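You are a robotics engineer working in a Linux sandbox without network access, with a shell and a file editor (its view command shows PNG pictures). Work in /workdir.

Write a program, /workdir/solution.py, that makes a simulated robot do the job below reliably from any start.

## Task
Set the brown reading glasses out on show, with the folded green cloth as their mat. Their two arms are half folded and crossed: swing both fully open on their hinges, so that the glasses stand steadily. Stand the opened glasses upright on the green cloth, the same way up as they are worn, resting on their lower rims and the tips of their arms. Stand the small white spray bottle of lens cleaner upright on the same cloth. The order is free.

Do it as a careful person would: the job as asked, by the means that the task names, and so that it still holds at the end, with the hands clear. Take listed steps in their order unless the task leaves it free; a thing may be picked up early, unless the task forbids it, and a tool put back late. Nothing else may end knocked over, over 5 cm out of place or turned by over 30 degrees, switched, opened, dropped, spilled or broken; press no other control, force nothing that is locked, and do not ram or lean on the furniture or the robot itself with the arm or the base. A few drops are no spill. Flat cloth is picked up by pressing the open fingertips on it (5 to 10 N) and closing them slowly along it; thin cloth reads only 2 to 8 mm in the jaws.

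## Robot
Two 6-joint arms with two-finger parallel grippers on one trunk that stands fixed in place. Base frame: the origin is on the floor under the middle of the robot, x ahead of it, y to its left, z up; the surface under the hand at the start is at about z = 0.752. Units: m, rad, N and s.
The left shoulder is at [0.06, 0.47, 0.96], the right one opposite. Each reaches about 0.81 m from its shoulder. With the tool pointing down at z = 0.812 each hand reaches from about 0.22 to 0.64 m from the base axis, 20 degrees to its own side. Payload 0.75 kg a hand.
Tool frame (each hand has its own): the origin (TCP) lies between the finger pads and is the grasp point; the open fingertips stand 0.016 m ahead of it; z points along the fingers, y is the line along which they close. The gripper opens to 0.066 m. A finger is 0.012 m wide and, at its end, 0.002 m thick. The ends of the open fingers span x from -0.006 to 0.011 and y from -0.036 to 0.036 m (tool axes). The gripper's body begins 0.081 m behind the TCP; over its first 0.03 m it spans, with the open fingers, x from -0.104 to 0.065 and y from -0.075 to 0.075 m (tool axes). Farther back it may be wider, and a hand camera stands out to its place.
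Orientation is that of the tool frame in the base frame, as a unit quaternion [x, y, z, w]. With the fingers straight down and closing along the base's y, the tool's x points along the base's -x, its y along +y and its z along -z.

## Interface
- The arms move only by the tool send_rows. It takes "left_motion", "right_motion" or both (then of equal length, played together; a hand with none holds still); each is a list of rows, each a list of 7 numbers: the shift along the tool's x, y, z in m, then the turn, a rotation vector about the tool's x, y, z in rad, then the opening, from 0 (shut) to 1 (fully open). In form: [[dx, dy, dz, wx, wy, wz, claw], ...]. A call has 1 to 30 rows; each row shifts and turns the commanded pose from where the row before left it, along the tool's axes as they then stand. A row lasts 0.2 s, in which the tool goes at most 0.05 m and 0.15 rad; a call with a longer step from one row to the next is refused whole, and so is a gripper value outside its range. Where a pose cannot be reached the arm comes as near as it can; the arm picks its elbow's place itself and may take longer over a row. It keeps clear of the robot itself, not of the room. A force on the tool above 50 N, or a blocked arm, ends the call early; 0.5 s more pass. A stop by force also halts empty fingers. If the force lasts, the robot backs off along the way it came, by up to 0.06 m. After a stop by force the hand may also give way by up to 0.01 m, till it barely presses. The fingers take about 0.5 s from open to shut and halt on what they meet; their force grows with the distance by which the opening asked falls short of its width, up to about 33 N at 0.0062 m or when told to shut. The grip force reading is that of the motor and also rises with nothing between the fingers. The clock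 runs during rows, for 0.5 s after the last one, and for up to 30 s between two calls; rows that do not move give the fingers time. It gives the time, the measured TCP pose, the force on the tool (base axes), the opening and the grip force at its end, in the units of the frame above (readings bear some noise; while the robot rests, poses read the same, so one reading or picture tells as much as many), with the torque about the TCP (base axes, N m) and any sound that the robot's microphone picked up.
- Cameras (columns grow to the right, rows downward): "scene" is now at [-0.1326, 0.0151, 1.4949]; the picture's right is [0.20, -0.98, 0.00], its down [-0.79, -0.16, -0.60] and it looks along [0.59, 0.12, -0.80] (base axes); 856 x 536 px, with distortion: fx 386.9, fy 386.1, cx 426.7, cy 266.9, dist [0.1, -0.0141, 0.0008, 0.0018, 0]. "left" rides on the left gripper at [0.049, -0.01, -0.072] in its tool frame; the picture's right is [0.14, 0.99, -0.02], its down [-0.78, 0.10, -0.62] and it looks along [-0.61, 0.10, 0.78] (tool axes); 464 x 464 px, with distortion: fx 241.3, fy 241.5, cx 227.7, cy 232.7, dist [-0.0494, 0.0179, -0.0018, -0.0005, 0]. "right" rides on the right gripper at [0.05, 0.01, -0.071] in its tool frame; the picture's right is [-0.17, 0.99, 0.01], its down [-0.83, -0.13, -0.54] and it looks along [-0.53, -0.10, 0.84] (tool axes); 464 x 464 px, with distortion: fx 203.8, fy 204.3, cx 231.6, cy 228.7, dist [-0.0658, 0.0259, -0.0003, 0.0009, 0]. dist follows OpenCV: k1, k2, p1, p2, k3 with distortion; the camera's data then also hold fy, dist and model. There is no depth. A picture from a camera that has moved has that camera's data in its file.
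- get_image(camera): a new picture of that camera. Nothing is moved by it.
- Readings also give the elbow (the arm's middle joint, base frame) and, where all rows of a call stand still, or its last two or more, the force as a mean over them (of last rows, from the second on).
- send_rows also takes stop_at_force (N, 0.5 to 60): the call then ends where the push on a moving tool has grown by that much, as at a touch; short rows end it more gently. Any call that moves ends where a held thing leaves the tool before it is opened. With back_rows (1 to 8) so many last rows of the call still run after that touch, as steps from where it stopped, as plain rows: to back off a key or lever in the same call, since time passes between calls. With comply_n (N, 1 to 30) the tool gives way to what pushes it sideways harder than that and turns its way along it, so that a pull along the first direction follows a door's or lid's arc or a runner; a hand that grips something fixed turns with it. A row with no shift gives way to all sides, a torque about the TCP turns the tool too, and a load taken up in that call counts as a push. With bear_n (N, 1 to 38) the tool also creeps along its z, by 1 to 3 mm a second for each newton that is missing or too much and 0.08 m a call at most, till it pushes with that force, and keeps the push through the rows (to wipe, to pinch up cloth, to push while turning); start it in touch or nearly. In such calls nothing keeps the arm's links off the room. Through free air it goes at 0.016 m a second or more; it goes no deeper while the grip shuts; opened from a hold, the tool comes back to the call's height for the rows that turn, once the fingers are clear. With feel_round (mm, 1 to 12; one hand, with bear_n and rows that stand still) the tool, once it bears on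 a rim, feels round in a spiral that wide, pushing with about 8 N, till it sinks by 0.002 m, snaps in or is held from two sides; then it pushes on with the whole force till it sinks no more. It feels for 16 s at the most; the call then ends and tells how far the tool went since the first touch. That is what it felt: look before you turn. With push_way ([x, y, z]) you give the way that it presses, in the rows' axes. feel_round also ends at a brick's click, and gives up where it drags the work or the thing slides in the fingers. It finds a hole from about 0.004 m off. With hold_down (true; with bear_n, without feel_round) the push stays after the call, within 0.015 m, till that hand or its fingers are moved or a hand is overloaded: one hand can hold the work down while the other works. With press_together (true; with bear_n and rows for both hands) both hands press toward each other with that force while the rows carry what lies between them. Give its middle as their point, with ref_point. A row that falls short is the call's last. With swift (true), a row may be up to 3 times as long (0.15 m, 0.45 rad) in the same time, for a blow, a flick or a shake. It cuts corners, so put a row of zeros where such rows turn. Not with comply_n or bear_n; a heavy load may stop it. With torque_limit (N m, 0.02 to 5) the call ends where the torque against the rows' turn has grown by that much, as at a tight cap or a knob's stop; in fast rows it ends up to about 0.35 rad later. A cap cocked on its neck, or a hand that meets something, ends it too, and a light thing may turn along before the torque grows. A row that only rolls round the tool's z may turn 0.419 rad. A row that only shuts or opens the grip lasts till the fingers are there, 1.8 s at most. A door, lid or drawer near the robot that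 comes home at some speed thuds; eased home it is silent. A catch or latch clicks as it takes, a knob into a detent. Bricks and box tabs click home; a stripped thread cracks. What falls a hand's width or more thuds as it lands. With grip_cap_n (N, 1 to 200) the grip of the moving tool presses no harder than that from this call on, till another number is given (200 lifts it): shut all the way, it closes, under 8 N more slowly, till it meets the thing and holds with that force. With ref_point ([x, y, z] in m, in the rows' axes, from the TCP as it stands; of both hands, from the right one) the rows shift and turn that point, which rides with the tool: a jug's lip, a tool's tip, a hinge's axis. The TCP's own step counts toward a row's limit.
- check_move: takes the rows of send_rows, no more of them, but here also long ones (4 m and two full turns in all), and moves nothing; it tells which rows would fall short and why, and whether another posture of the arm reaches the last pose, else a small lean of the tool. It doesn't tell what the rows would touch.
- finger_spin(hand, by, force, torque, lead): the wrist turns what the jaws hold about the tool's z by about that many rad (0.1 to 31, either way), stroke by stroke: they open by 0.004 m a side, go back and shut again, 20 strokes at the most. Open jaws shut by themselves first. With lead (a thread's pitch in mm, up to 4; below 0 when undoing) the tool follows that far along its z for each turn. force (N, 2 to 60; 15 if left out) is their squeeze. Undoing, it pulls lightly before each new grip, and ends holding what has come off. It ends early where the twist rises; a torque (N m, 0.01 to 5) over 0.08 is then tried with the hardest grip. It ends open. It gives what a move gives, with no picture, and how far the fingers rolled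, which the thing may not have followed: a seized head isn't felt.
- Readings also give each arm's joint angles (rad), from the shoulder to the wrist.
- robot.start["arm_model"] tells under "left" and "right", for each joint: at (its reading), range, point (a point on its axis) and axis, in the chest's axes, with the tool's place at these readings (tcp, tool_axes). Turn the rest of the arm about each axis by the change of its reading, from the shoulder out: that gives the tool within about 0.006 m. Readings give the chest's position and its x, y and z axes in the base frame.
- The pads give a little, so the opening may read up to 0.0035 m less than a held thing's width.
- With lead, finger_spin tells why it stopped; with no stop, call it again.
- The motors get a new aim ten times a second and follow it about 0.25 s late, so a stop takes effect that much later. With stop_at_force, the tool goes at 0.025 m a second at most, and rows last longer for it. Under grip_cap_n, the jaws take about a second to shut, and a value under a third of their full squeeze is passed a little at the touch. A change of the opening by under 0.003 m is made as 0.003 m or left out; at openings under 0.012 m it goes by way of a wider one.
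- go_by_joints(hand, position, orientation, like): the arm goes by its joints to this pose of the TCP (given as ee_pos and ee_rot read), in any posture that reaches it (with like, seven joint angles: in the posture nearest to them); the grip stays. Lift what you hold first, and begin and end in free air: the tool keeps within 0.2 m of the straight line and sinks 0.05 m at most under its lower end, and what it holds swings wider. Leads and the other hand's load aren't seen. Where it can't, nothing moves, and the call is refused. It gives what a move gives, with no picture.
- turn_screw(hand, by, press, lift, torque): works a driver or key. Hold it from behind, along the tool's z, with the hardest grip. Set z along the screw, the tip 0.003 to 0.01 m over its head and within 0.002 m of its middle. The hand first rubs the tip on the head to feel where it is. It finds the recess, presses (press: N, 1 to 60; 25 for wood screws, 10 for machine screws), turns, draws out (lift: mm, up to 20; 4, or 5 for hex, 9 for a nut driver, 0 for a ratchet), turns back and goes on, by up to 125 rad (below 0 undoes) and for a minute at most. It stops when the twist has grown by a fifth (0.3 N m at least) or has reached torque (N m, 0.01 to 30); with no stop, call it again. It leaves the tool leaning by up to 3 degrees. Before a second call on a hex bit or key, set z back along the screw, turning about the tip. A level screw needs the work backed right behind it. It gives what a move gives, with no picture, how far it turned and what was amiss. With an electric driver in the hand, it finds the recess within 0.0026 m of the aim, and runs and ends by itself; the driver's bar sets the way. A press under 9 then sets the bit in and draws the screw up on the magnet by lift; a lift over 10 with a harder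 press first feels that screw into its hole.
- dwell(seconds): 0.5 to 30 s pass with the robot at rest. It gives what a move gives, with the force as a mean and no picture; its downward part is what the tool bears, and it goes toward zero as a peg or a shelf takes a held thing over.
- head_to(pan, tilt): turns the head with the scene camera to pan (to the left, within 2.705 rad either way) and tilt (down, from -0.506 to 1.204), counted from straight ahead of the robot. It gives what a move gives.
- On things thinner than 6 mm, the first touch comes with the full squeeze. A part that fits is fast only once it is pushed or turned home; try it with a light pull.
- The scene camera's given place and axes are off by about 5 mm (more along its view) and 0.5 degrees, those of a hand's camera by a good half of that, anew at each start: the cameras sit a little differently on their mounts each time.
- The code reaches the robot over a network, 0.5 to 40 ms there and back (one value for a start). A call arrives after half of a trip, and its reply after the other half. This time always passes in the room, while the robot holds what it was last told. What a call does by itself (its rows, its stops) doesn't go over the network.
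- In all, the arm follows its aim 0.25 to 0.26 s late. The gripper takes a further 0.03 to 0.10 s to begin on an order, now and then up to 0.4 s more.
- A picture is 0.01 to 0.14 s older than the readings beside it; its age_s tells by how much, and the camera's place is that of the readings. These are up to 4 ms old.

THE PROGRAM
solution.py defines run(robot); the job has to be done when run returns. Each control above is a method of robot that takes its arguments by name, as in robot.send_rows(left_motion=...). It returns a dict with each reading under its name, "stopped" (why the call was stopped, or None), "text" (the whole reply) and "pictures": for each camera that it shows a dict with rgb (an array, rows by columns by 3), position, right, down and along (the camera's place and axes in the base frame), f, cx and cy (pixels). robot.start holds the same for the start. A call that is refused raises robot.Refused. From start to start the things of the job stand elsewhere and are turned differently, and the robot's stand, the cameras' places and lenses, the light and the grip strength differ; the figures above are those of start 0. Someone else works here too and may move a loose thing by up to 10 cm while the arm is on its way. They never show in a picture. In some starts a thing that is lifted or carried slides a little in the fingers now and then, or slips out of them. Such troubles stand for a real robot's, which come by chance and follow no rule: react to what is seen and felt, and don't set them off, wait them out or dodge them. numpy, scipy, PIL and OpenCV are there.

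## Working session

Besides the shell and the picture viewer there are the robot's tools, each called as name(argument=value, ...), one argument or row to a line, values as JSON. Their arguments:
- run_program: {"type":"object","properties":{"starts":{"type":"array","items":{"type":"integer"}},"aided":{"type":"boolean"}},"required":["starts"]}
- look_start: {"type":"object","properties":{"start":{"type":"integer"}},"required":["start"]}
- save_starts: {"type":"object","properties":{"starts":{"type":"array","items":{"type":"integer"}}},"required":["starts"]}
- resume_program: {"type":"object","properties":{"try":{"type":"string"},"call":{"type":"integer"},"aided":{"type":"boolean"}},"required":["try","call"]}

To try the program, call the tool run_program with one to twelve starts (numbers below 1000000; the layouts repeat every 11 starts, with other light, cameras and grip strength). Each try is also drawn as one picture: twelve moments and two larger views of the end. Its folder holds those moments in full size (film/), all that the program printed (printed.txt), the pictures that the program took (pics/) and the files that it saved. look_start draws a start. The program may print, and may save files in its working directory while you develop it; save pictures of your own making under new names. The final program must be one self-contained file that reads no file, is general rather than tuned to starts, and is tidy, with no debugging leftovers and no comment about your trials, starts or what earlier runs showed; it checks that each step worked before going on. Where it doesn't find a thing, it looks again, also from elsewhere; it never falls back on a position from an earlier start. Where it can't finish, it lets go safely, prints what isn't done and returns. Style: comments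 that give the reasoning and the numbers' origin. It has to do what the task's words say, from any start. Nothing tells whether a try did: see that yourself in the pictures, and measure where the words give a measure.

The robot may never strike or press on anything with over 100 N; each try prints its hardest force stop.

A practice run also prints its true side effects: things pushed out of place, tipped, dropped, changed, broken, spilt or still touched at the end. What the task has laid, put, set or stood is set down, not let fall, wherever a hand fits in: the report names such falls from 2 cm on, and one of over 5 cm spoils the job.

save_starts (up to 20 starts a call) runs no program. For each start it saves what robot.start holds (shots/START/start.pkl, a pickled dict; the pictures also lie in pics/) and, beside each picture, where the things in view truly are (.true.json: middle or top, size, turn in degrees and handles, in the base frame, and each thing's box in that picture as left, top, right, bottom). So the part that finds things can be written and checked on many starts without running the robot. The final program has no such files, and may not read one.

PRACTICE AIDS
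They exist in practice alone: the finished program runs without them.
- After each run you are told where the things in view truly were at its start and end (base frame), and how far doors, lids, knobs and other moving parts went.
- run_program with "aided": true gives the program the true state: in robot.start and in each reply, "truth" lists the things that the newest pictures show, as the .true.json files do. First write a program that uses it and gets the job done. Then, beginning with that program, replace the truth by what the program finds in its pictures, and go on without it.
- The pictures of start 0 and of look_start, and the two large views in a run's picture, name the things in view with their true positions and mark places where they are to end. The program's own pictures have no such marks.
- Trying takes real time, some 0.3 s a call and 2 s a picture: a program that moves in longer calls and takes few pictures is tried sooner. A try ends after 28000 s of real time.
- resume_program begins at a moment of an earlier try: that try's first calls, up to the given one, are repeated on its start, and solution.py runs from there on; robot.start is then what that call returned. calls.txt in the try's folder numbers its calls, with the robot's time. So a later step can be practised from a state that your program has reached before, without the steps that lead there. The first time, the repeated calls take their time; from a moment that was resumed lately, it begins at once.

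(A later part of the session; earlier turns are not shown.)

```bash
cd /workdir && cat dev/p3_see.py
```

```text
# ---------------------------------------------------------------- pictures

PLATFORM_EDGE, PLATFORM_TOP = 0.18, 0.835  # the robot's own plate, from the scene pictures
SEARCH_STEP = 0.011  # about four pixels of the scene camera
FINEST_WIRE = 1.4  # pixels
BINS = 8  # line directions told apart in the evidence maps


def blur(image, sigma):
    return cv2.GaussianBlur(image, (0, 0), sigma)


def slid(image, du, dv):
    """The image as read at an offset of (du, dv) pixels."""
    return cv2.warpAffine(image, np.float32([[1, 0, du], [0, 1, dv]]), image.shape[1::-1],
                          flags=cv2.INTER_LINEAR | cv2.WARP_INVERSE_MAP, borderMode=cv2.BORDER_REPLICATE)


def flanks(image, distance):
    """For each line direction: the image read on either side of the line."""
    for angle in np.arange(BINS) * np.pi / BINS:
        du, dv = -np.sin(angle) * distance, np.cos(angle) * distance
        yield slid(image, du, dv), slid(image, -du, -dv)


def squashed(maps, half):
    """Keep what is line-like, not spot-like, and scale it to 0..1 (0.5 at `half`)."""
    maps = np.maximum(np.array(maps), 0)
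    maps = np.maximum(maps - 0.5 * np.roll(maps, BINS // 2, axis=0), 0)
    return maps / (maps + np.float32(half))


class View:
    """An undistorted picture, with the state of the arms when it was taken."""

    def __init__(self, camera, picture, joints, tools, gaps):
        self.camera, self.joints, self.tools, self.gaps = camera, joints, tools, gaps
        self.focal = np.array([picture["f"], picture.get("fy", picture["f"])])
        self.middle = np.array([picture["cx"], picture["cy"]])
        matrix = np.array([[self.focal[0], 0, self.middle[0]], [0, self.focal[1], self.middle[1]], [0, 0, 1]])
        rgb = np.ascontiguousarray(picture["rgb"])
        self.height, self.width = rgb.shape[:2]
        u, v = cv2.initUndistortRectifyMap(matrix, np.array(picture.get("dist", np.zeros(5)), float), None,
                                           matrix, (self.width, self.height), cv2.CV_32FC1)
        self.rgb = cv2.remap(rgb, u, v, cv2.INTER_CUBIC, borderMode=cv2.BORDER_REPLICATE)
        # In logarithms, brightness and colour cast drop out of differences; 12 tames the grain in the dark.
        self.log = np.log(self.rgb.astype(np.float32) + 12)
        red, green, blue = blur(self.log, 0.6).transpose(2, 0, 1)
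        self.green = green - np.maximum(red, blue)
        self.white = (red + green) / 2  # the desk mat is bluish, so blue is left out
        self.bright = np.percentile(self.white, 95)
        axes = np.column_stack([picture["right"], picture["down"], picture["along"]])
        self.given = pose_of(picture["position"], Rotation.from_matrix(axes).as_matrix())
        self.clear = ((u > 2) & (v > 2) & (u < self.width - 3) & (v < self.height - 3)).astype(np.uint8)
        self.clear[[0, -1]] = self.clear[:, [0, -1]] = 0

    def pixels(self, points):
        """Pixels of points given in the camera's axes."""
        return points[..., :2] / np.maximum(points[..., 2:], 0.005) * self.focal + self.middle

    def cells(self, pixels):
        """Row and column indices; what is outside the picture falls on its blank border."""
        return (np.clip(pixels[..., 1] + 0.5, 0, self.height - 1).astype(int),
                np.clip(pixels[..., 0] + 0.5, 0, self.width - 1).astype(int))

    def on_level(self, eye, pixels, height):
        """Where the rays of these pixels meet a level plane."""
        rays = np.column_stack([(pixels - self.middle) / self.focal, np.ones(len(pixels))]) @ eye[:3, :3].T
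        return eye[:3, 3] + rays * ((height - eye[2, 3]) / np.minimum(rays[:, 2:], -1e-3))

    def mask_robot(self, eye, true_joints):
        """Blank out what the robot's own fingers, arms and plate hide."""
        def blank(points):
            cv2.fillConvexPoly(self.clear, cv2.convexHull(self.pixels(points).round().astype(np.int32)), 0)

        for hand in HANDS:
            own = hand == self.camera
            to_camera = (inverse(self.given) @ self.tools[hand] if own
                         else inverse(eye) @ tool_at(hand, true_joints[hand]))
            for corners in finger_corners(self.gaps[hand]):
                blank(apply(to_camera, corners))
            if not own:
                balls = arm_balls(hand, tool_at(hand, true_joints[hand]), self.gaps[hand])[FINGER_BALLS:]
                for centre, radius in zip(apply(inverse(eye), balls[:, :3]), balls[:, 3]):
                    if centre[2] > radius:
                        cv2.circle(self.clear, tuple(int(c) for c in self.pixels(centre)),
                                   int(radius / centre[2] * self.focal[0]), 0, -1)
        if eye[2, 3] > PLATFORM_TOP:
            grid = np.indices((self.width, self.height)).T.reshape(-1, 2)
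            hidden = self.on_level(eye, grid, PLATFORM_TOP)[:, 0] < PLATFORM_EDGE + 0.005
            self.clear[hidden.reshape(self.clear.shape)] = 0


# ---------------------------------------------------------------- the things' shapes
# A thing's state is x, y, z of its foot, yaw, pitch, roll, size, and for the glasses the
# two fold angles. Outlines are in the thing's own axes and were triangulated from hand
# camera pictures. Each gives points, their tangents and the number of their part.

def strokes(*curves):
    """Join polylines, each given with its part's number, into one outline."""
    return (np.vstack([c for c, _ in curves]), np.vstack([unit(np.gradient(c, axis=0)) for c, _ in curves]),
            np.concatenate([np.full(len(c), part) for c, part in curves]))


def state_pose(state):
    return pose_of(state[:3], rot_z(state[3]) @ rot_y(state[4]) @ rot_x(state[5]))


def pose_state(pose, near):
    """Place and angles of a pose, each angle within half a turn of those of the state `near`."""
    m = pose[:3, :3]
    angles = np.array([np.arctan2(m[1, 0], m[0, 0]), -np.arcsin(np.clip(m[2, 0], -1, 1)),
                       np.arctan2(m[2, 1], m[2, 2])])
    return np.r_[pose[:3, 3], near[3:6] + wrap(angles - near[3:6])]


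class Shape:
    """SIZES and YAWS set the grid of a search; EXTRA is the usual size (and folds) of the thing.

    FEET are the discs (x, y, z, radius) on which it is to stand in the end."""
    WIRE = 0.0  # the breadth of the outline itself

    def likeness(self, view, eye, state):
        """How well (0..1) the colours within the outline suit the thing."""
        return 1.0

    @staticmethod
    def colours(view, eye, state, points, image):
        """The image's values at those of the thing's points that are in sight."""
        cells = view.cells(view.pixels(apply(inverse(eye) @ state_pose(state), points * state[6])))
        seen = view.clear[cells] > 0
        return image[cells][seen] if seen.any() else 0 * image[cells]

    def outline_from(self, eye, state):
        return self.outline(apply(inverse(state_pose(state)), eye[:3, 3]) / state[6])

    def bent(self, states, points, parts):
        return points[None]

    def placed(self, states, points, parts):
        """Outline points in the base frame, for each of many states."""
        turns = Rotation.from_euler("ZYX", states[:, 3:6]).as_matrix() * states[:, 6, None, None]
        return self.bent(states, points, parts) @ turns.transpose(0, 2, 1) + states[:, None, :3]


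class Glasses(Shape):
    """The unit is the distance of the hinges; x runs to the left hinge, y back along the arms.

    Parts: 0 the front, 1 the left arm, 2 the right arm. A fold of 0 is fully open."""
    name = "glasses"
    HINGE = np.array([0.5, -0.3, 0.231])
    BRIDGE = np.array([0.0, -0.372, 0.24])
    MIDDLE = np.array([0.0, 0.1, 0.15])
    FEET = np.array([[0.27, -0.365, 0, 0], [-0.27, -0.365, 0, 0], [0.472, 0.69, 0, 0], [-0.472, 0.69, 0, 0]])
    SIDES = {1: 1, 2: -1}
    WIRE = 0.003
    SIZES, YAWS = (0.108, 0.122, 0.138, 0.155), 36
    EXTRA, EXTRA_SIGMA = [0.131, 38 * DEG, 38 * DEG], [0.015, 5 * DEG, 5 * DEG]
    # Along an arm from its hinge: length, inward curve and drop.
    ARM = np.array([[0, 0, 0], [0.42, 0, 0.021], [0.65, 0.003, 0.036], [0.73, 0.007, 0.05],
                    [0.8, 0.011, 0.073], [0.86, 0.015, 0.108], [0.92, 0.02, 0.157], [0.99, 0.028, 0.215]])

    def arm_points(self, part, lengths):
        """Points of an open arm at these lengths from its hinge."""
        inward, drop = (np.interp(lengths, self.ARM[:, 0], self.ARM[:, k]) for k in (1, 2))
        return (self.HINGE + np.column_stack([-inward, lengths, -drop])) * [self.SIDES[part], 1, 1]

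    def outline(self, eye=None):
        t = np.linspace(0, 2 * np.pi, 28, endpoint=False)
        r = 1 - 0.031 * np.sin(2 * t) - 0.009 * np.cos(3 * t) + 0.04 * np.sin(3 * t) - 0.018 * np.cos(4 * t)
        x, z = 0.1984 * r * np.cos(t), 0.1585 * r * np.sin(t)
        rim = np.column_stack([0.269 + x, -0.358 + 0.085 * x + 0.04 * z, 0.1727 + z])
        u = np.linspace(-1, 1, 4)
        bridge = np.column_stack([0.05 * u, -0.38 + 0.006 * u * u, 0.245 - 0.013 * u * u])
        lengths = np.linspace(0.04, 0.98, 30)
        return strokes((rim, 0), (rim * [-1, 1, 1], 0), (bridge, 0),
                       (self.arm_points(1, lengths), 1), (self.arm_points(2, lengths), 2))

    def balls(self, state):
        points, _, parts = (a[::4] for a in self.outline())
        return np.column_stack([self.bent(state[None], points, parts)[0] * state[6], np.full(len(points), 0.005)])

    def bent(self, states, points, parts):
        side = np.array([0, 1, -1])[parts]
        angle = np.column_stack([np.zeros(len(states)), states[:, 7], -states[:, 8]])
        cos, sin = np.cos(angle)[:, parts], np.sin(angle)[:, parts]
        x, y = points[:, 0] - side * self.HINGE[0], points[:, 1] - self.HINGE[1]
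        return np.stack([cos * x - sin * y + side * self.HINGE[0], sin * x + cos * y + self.HINGE[1],
                         np.broadcast_to(points[:, 2], cos.shape)], axis=-1)

    def evidence(self, view, width):
        """Thin lines that are redder (and rather darker) than both their sides."""
        brown = blur(view.log[..., 0] - 1.15 * view.log[..., 1], 0.55 + 0.17 * width)
        return squashed([brown - (a + b) / 2 - 0.3 * abs(a - b) for a, b in flanks(brown, 1.3 + width)], 0.08)


class Bottle(Shape):
    """Round about z, in m at size 1. Parts: 0 and 1 the two sides, 2 the ends."""
    name = "bottle"
    # Height and radius up the body and shoulder, the pump's collar and the cap.
    PROFILES = ([(0.004, 0.016), (0.056, 0.016), (0.062, 0.0148), (0.067, 0.012)],
                [(0.074, 0.0117), (0.084, 0.0117)], [(0.09, 0.0092), (0.108, 0.0088)])
    RADIUS, HEIGHT = 0.016, 0.11
    MIDDLE, FEET = UP * 0.05, np.array([[0, 0, 0, RADIUS]])
    SIZES, YAWS, EXTRA, EXTRA_SIGMA = (0.85, 0.95, 1.05, 1.15), 1, [1.0], [0.1]

    def balls(self, state):
        return np.array([[0, 0, z, r] for z, r in ((0.014, 0.018), (0.035, 0.018), (0.056, 0.018),
                                                   (0.08, 0.014), (0.101, 0.012))]) * state[6]

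    def outline(self, eye):
        toward = heading(eye)
        curves = []
        for part, side in enumerate((1, -1)):
            for profile in map(np.array, self.PROFILES):
                z = np.linspace(profile[0, 0], profile[-1, 0], int(np.ptp(profile[:, 0]) / 0.003) + 1)
                r = np.interp(z, *profile.T)
                # The angle round the axis at which the line of sight grazes the surface.
                graze = (r + np.gradient(r, z) * (eye[2] - z)) / np.hypot(eye[0], eye[1])
                keep = abs(graze) < 0.7
                angle = toward + side * np.arccos(np.clip(graze, -1, 1))
                if keep.sum() > 1:
                    curves.append((np.column_stack([r * np.cos(angle), r * np.sin(angle), z])[keep], part))
        for z, r, facing, count in ((0.0012, 0.0152, eye[2] < 0, 10), (0.1095, 0.0084, eye[2] > self.HEIGHT, 7)):
            angle = toward + np.pi * facing + np.linspace(-1.2, 1.2, count)
            curves.append((np.column_stack([r * np.cos(angle), r * np.sin(angle), np.full(count, z)]), 2))
        return strokes(*curves)

    def likeness(self, view, eye, state):
        """Light, smooth inside, and lighter or less blue than what lies on both sides of it."""
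        toward = heading(apply(inverse(state_pose(state)), eye[:3, 3]))
        across = np.array([-np.sin(toward), np.cos(toward), 0])
        heights = np.r_[np.linspace(0.008, 0.056, 10), 0.078, 0.094, 0.1, 0.105]
        radii = np.interp(heights, *np.vstack(self.PROFILES).T)

        def whiteness(offsets):
            return self.colours(view, eye, state, np.outer(heights, UP) + np.outer(offsets, across), view.white)

        inside = np.concatenate([whiteness(share * radii) for share in (-0.45, 0, 0.45)])
        level = np.median(inside)
        stands_out = min(np.clip((level - whiteness(side * (radii + 0.006))) / 0.15, -1, 1).mean() for side in (1, -1))
        return (np.clip(2 - (view.bright - level) / 0.4, 0, 1)
                * np.clip(1.5 - np.abs(inside - level).mean() / 0.25, 0, 1) * (0.75 + 0.25 * stands_out))

    def evidence(self, view, width):
        """Edges of brightness or tint: in shadow the bottle is no lighter than the desk mat."""
        light = blur(view.log.mean(axis=2), 0.8)
        tint = blur(view.log[..., 2] - view.log[..., :2].mean(axis=2), 1.2)
        return squashed([np.hypot(a - b, 1.5 * (c - d))
                         for (a, b), (c, d) in zip(flanks(light, 1.0), flanks(tint, 1.3))], 0.06)


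class Cloth(Shape):
    """In m at size 1, with y along its longer side. All of its outline is part 0."""
    name = "cloth"
    CORNERS = np.array([[-79, 82, 8], [75.5, 82.5, 11], [80, -61, 12], [60, -85, 7], [-79.5, -72, 10],
                        [-79, 78, 1], [74, 76, 1], [75, -66, 1], [-79, -66, 1]]) / 1000
    TOP, MIDDLE = 0.0135, UP * 0.01
    SIZES, YAWS, EXTRA, EXTRA_SIGMA = (0.85, 1.0, 1.15), 24, [1.0], [0.1]

    def outline(self, eye):
        shadow = (self.CORNERS[:, :2] - eye[:2]) / (eye[2] - self.CORNERS[:, 2:])
        hull = self.CORNERS[cv2.convexHull(shadow.astype(np.float32), returnPoints=False).ravel()]
        return strokes(*[(a + (b - a) * np.linspace(0.06, 0.94, 20)[:, None], 0)
                         for a, b in zip(hull, np.roll(hull, 1, axis=0)) if np.linalg.norm(b - a) > 0.06])

    def likeness(self, view, eye, state):
        inside = np.mgrid[-0.06:0.061:0.02, -0.06:0.061:0.02, 0.01:0.011].reshape(3, -1).T
        return float(np.median(self.colours(view, eye, state, inside, view.green)) > 0.15)

    def evidence(self, view, width):
        rgb = blur(view.rgb.astype(np.float32), 0.8)
        green = np.clip((rgb[..., 1] - np.maximum(rgb[..., 0], rgb[..., 2])), -5, None)
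        return squashed([abs(a - b) for a, b in flanks(green, 1.5)], 8)


GLASSES, BOTTLE, CLOTH = Glasses(), Bottle(), Cloth()


# ---------------------------------------------------------------- fitting a shape to a picture

class Fit:
    """A state that explains a picture, and how well it does."""
< truncated lines 285-319 >
... np.array([shape.evidence(view, FINEST_WIRE * 2 ** octave) * view.clear
                              for octave in range(self.finest, self.broadest + 1)])
        self.softened = {}
        self.random = np.random.default_rng(0)

    def octaves(self, points):
        """How often the finest breadth has to be doubled to match a wire at these points in the camera's axes."""
        breadth = self.shape.WIRE * self.view.focal[0] / np.maximum(points[..., 2], 0.02)
        return np.log2(np.maximum(breadth / FINEST_WIRE, 1))

    def soft(self, level):
        """Evidence spread by `level` pixels, less its surroundings so that clutter earns nothing."""
        if level not in self.softened:
            disc = cv2.getStructuringElement(cv2.MORPH_ELLIPSE, (2 * int(0.6 * level) + 1,) * 2)
            spread = [np.array([blur(cv2.dilate(m * m, disc), 0.6 * level) for m in maps]) for maps in self.maps]
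            self.softened[level] = np.array([maps - 0.7 * blur(maps.mean(axis=0), 2 + level)
                                             for maps in spread]) * self.view.clear
        return self.softened[level]

    def outline(self, state, every=1):
        return tuple(a[::every] for a in self.shape.outline_from(self.eye, state))

    def drawn(self, states, outline):
        """For each of many states: the outline's pixels, its directions, and which evidence maps apply there."""
        points, tangents, parts = outline
        both = self.shape.placed(states, np.vstack([points, points + 1e-3 * tangents]), np.tile(parts, 2))
        points, ahead = np.split(apply(inverse(self.eye), both), 2, axis=1)
        pixels = self.view.pixels(points)
        directions = self.view.pixels(ahead) - pixels
        bins = np.rint(np.arctan2(directions[..., 1], directions[..., 0]) * BINS / np.pi).astype(int) % BINS
        octaves = np.clip(np.rint(self.octaves(points)), self.finest, self.broadest).astype(int)
        return pixels, directions, octaves - self.finest, bins

    def scores(self, states, outline, level):
        scores = []
        for batch in np.array_split(states, len(states) // 3000 + 1):
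            pixels, _, octaves, bins = self.drawn(batch, outline)
            scores.append(self.soft(level)[(octaves, bins, *self.view.cells(pixels))].mean(axis=1))
        return np.concatenate(scores)

    def slopes(self, state, outline):
        """The outline's derivatives by the state, in grains: pixels, or more where a wire looks broad."""
        pixels, _, octaves, _ = self.drawn(state + 1e-5 * np.eye(len(state) + 1, len(state), -1), outline)
        grains = np.maximum(1, FINEST_WIRE * 2 ** (self.finest + octaves[0]) / 4.5)
        return (pixels[1:] - pixels[0]).transpose(1, 2, 0) / 1e-5 / grains[:, None, None], grains

    def climb(self, mean, cov, crowd):
        """The best state within the expected scatter: keep the best guesses and scatter them ever less."""
        outline = self.outline(mean, every=2)
        in_sight = self.view.clear[self.view.cells(self.drawn(mean[None], outline)[0][0])] > 0
        slopes = self.slopes(mean, outline)[0][in_sight]
        metric = np.einsum("pik,pil->kl", slopes, slopes) / (len(slopes) + 1)
        scatter = np.sqrt(np.trace(metric @ cov))  # in pixels
        states = mean + self.draw(1.5 * cov, crowd)
        states[0] = mean
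        for level in [n for n in (8, 5, 5, 3, 3, 2, 2, 1) if n <= max(3, scatter / 2)]:
            best = states[np.argsort(-self.scores(states, outline, level))[:crowd // 80]]
            step = np.linalg.inv(np.linalg.inv(cov) * 4 + metric * 8 / level ** 2)
            states = np.vstack([best, np.repeat(best, 20, axis=0) + self.draw(step, 20 * len(best))])
        return best[0]

    def draw(self, cov, count):
        return self.random.standard_normal((count, len(cov))) @ np.linalg.cholesky(cov).T

    def peaks(self, state, outline, grains, reach):
        """At each point of the outline: its pixel and normal, and the offset and strength of the best evidence."""
        pixels, directions, octaves, bins = (a[0] for a in self.drawn(state[None], outline))
        normals = unit(directions)[:, ::-1] * [-1, 1]
        steps = np.arange(-reach, reach + 0.01, 0.25)
        grid = (pixels[:, None] + (normals * grains[:, None])[:, None] * steps[:, None]).astype(np.float32)
        profiles = np.array([[cv2.remap(m, grid, None, cv2.INTER_CUBIC) for m in maps] for maps in self.maps])
        profiles = profiles[octaves, bins, np.arange(len(pixels))]
        best = (profiles * np.exp(-0.2 * (steps / reach) ** 4)).argmax(axis=1)
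        inner = (best > 0) & (best < len(steps) - 1)
        return pixels, normals, steps[best], np.maximum(profiles[np.arange(len(best)), best], 0) * inner

    def refine(self, state, mean, cov):
        """Robust least squares on the distances across the outline, held by the expectation."""
        prior = np.linalg.inv(cov)
        clear = cv2.erode(self.view.clear, np.ones((5, 5), np.uint8))
        for reach in (4, 3, 3, 2.5, 2.5, 2.5):
            outline = self.outline(state)
            slopes, grains = self.slopes(state, outline)
            pixels, normals, offsets, strength = self.peaks(state, outline, grains, reach)
            seen = clear[self.view.cells(pixels)] > 0
            near = 1 / (1 + (offsets / (0.4 * reach)) ** 2)
            # Neighbouring points err together, so each counts as if it were only good to 1.3 pixels.
            weights = seen * near * np.minimum(strength / 0.6, 1) ** 2 / 1.3 ** 2
            across = np.einsum("pi,pik->pk", normals, slopes)
            information = across.T @ (weights[:, None] * across)
            free = information @ state + across.T @ (weights * offsets)
            state = np.linalg.solve(information + prior, free + prior @ mean)
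        return Fit(state, free, information, outline[2], seen, strength * np.exp(-(offsets / 1.5) ** 4))

    def fit(self, mean, cov, crowd=2500):
        fit = self.refine(self.climb(mean, cov, crowd), mean, cov)
        fit.surprise = np.sqrt((fit.state - mean) @ np.linalg.solve(cov, fit.state - mean))
        fit.likeness = self.shape.likeness(self.view, self.eye, fit.state)
        return fit

    def search(self, places, like, sizes, yaws, sigma, count):
        """Try the state `like` at all these places, sizes and yaws, and fit the best `count` of them."""
        places = places[self.view.clear[self.view.cells(self.view.pixels(apply(inverse(self.eye), places)))] > 0]
        if len(places) == 0:
            return []
        states = np.tile(like, (len(places), len(sizes), yaws, 1))
        states[..., :3] = places[:, None, None]
        # Yaws count from the way to the camera, so that one outline serves for a round thing.
        states[..., 3] += heading((self.eye[:3, 3] - places).T)[:, None, None] + np.arange(yaws) * 2 * np.pi / yaws
        states[..., 6] = np.array(sizes)[:, None]
        outline = self.outline(states[len(states) // 2, 0, 0])
        states = states.reshape(-1, len(like))
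        pixels_per_m = self.view.focal[0] / np.linalg.norm(places.mean(axis=0) - self.eye[:3, 3])
        level = int(np.clip(round(0.7 * SEARCH_STEP * pixels_per_m), 2, 8))
        for every, keep in ((max(len(outline[0]) // 13, 1), 800 * count), (2, 60 * count)):
            if len(states) > keep:
                states = states[np.argsort(-self.scores(states, [a[::every] for a in outline], level))[:keep]]
        states = states[np.argsort(-self.scores(states, outline, level))]
        fits = []
        while len(states) and len(fits) < count:
            if self.shape.likeness(self.view, self.eye, states[0]) > 0.4:
                fits.append(self.fit(states[0], np.diag(np.square(sigma)), crowd=800))
                states = states[(np.linalg.norm(states[:, :2] - states[0, :2], axis=1) > 0.02)
                                | (abs(wrap(states[:, 3] - states[0, 3])) > 0.3)]
            else:
                states = states[1:]
        return fits


# ---------------------------------------------------------------- what the robot believes

class Belief:
    """One Kalman filter over the things, the desk's height and the robot's own errors.

    The joints' true angles differ from their readings by offsets and by sag, and the cameras
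    sit a little off their given places. Every outline that is fitted tells about all of these,
    so the arms calibrate themselves as they look. A held thing is kept relative to its hand."""

    def __init__(self, joints=None):
        self.x, self.cov, self.at = np.zeros(0), np.zeros((0, 0)), {}
        self.holder = {}
        self.reset("desk", [0.75], [0.05])  # about 0.752, give or take 8 percent
        self.reset("view", np.zeros(6), np.ones(6))
        self.reset("scene camera", np.zeros(6), [0.004, 0.004, 0.008] + [0.45 * DEG] * 3)
        for hand in HANDS:
            self.reset(hand, np.zeros(9), np.array([1.2, 1.5, 2, 3, 3, 3, 0.7, 0.7, 0.7]) * DEG)
            self.reset(hand + " camera", np.zeros(6), [0.002, 0.002, 0.003] + [0.3 * DEG] * 3)
        for hand, q in (joints or {}).items():
            # The fingertips lie degrees but only millimetres from their reading: the offsets largely cancel.
            self.learn_zero(lambda x: (tool_at(hand, self.true_joints(hand, q, x)) - tool_at(hand, q))[:3, 3],
                            [0.005] * 3)

    def __getitem__(self, name):
        return self.x[self.at[name]].copy()

    def __contains__(self, name):
        return name in self.at

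    def copy(self):
        return copy.deepcopy(self)

    def restore(self, earlier):
        vars(self).update(vars(earlier.copy()))

    def sigma(self, name):
        return np.sqrt(np.diag(self.cov)[self.at[name]])

    def reset(self, name, mean, sigma, which=slice(None)):
        """Start (some of) a block's numbers afresh."""
        if name not in self.at:
            self.at[name] = np.arange(len(self.x), len(self.x) + len(mean))
            self.x, self.cov = np.r_[self.x, mean], block_diag(self.cov, np.eye(len(mean)))
        index = self.at[name][which]
        self.cov[index, :] = self.cov[:, index] = 0
        self.x[index], self.cov[index, index] = mean, np.square(sigma)

    def loosen(self, name, sigma):
        """Allow for an unknown change of a block's first numbers."""
        index = self.at[name][:len(sigma)]
        self.cov[index, index] += np.square(sigma)

    def linear(self, function, x):
        """Value and derivatives of a function of the filter's numbers."""
        value = np.atleast_1d(function(x))
        return value, np.column_stack([(function(x + step) - value) / 1e-6 for step in 1e-6 * np.eye(len(x))])

    def learn(self, function, information, free):
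        """Take in a measurement of function(x), given as information matrix and vector."""
        x = self.x
        for _ in range(3):
            value, slopes = self.linear(function, x)
            spread = self.cov @ slopes.T
            gain = spread @ np.linalg.inv(np.eye(len(value)) + information @ slopes @ spread)
            x = self.x + gain @ (free - information @ (value + slopes @ (self.x - x)))
        cov = self.cov - gain @ information @ spread.T
        self.x, self.cov = x, (cov + cov.T) / 2

    def learn_zero(self, function, sigma):
        self.learn(function, np.diag(1 / np.square(sigma)), np.zeros(len(sigma)))

    def true_joints(self, hand, q, x=None):
        errors = (self.x if x is None else x)[self.at[hand]]
        # Sag grows with the level lever of what hangs beyond shoulder, elbow and wrist.
        upper, fore = np.sin(q[1] + ELBOW_CRANK), np.sin(q[1] + q[2])
        tool = np.sin(q[1] + q[2]) * np.cos(q[4]) + np.cos(q[1] + q[2]) * np.sin(q[4]) * np.cos(q[3])
        sag = errors[6:] * [upper - 0.7, fore - 1 + tool / 3, tool]
        return q + errors[:6] + [0, sag[0], sag[1], 0, sag[2], 0]

    def correction(self, hand, q, x=None):
        """What turns a pose that is read at the joint angles q into the true one."""
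        return tool_at(hand, self.true_joints(hand, q, x)) @ inverse(tool_at(hand, q))

    def eye(self, view, x=None):
        """The true pose of a picture's camera."""
        x = self.x if x is None else x
        eye = view.given @ nudge(x[self.at[view.camera + " camera"]] + x[self.at["view"]])
        return self.correction(view.camera, view.joints[view.camera], x) @ eye if view.camera in HANDS else eye

    def pose(self, name, arms, x=None):
        """A thing's pose, with the arms as they stand in `arms` (a view or the robot)."""
        pose = state_pose((self.x if x is None else x)[self.at[name]])
        if name in self.holder:
            hand, undo = self.holder[name]
            pose = self.correction(hand, arms.joints[hand], x) @ arms.tools[hand] @ undo @ pose
        return pose

    def hand_over(self, name, arms, hand):
        """From now on the thing rides with this hand, or (None) stays where it is."""
        index, pose = self.at[name][:6], self.pose(name, arms)
        near = pose_state(pose, self[name])
        undo = None if hand is None else inverse(arms.tools[hand])

        def rewritten(x):
            pose = self.pose(name, arms, x)
            if hand is not None:
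                pose = inverse(self.correction(hand, arms.joints[hand], x)) @ pose
            x = x.copy()
            x[index] = pose_state(pose, near)
            return x

        self.x, slopes = self.linear(rewritten, self.x)
        self.cov = slopes @ self.cov @ slopes.T
        self.holder.pop(name, None)
        if hand is not None:
            self.holder[name] = hand, undo

    def begin(self, view):
        """Open a new picture. Play in the joints puts each one a little off the calibration."""
        shift, turn = (0.001, 0.3 * DEG) if view.camera in HANDS else (0.0003, 0.03 * DEG)
        self.reset("view", np.zeros(6), [shift] * 3 + [turn] * 3)
        view.mask_robot(self.eye(view), {hand: self.true_joints(hand, view.joints[hand]) for hand in HANDS})

    def apparent(self, name, view):
        """The function that gives a thing's state as it seems from where the camera is now believed to be."""
        eye = self.eye(view)
        near = pose_state(self.pose(name, view), self[name])
        return lambda x: np.r_[pose_state(eye @ inverse(self.eye(view, x)) @ self.pose(name, view, x), near),
                               x[self.at[name][6:]]]

    def expect(self, name, view):
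        mean, slopes = self.linear(self.apparent(name, view), self.x)
        return mean, slopes @ self.cov @ slopes.T + 1e-10 * np.eye(len(mean))

    def match(self, shape, view):
        """Fit a thing near where it is expected."""
        mean, cov = self.expect(shape.name, view)
        eye = self.eye(view)
        points, _, parts = shape.outline_from(eye, mean)
        return Matcher(shape, view, eye, shape.placed(mean[None], points, parts)[0]).fit(mean, cov)

    def accept(self, shape, view, fit):
        self.learn(self.apparent(shape.name, view), fit.information, fit.free)
```

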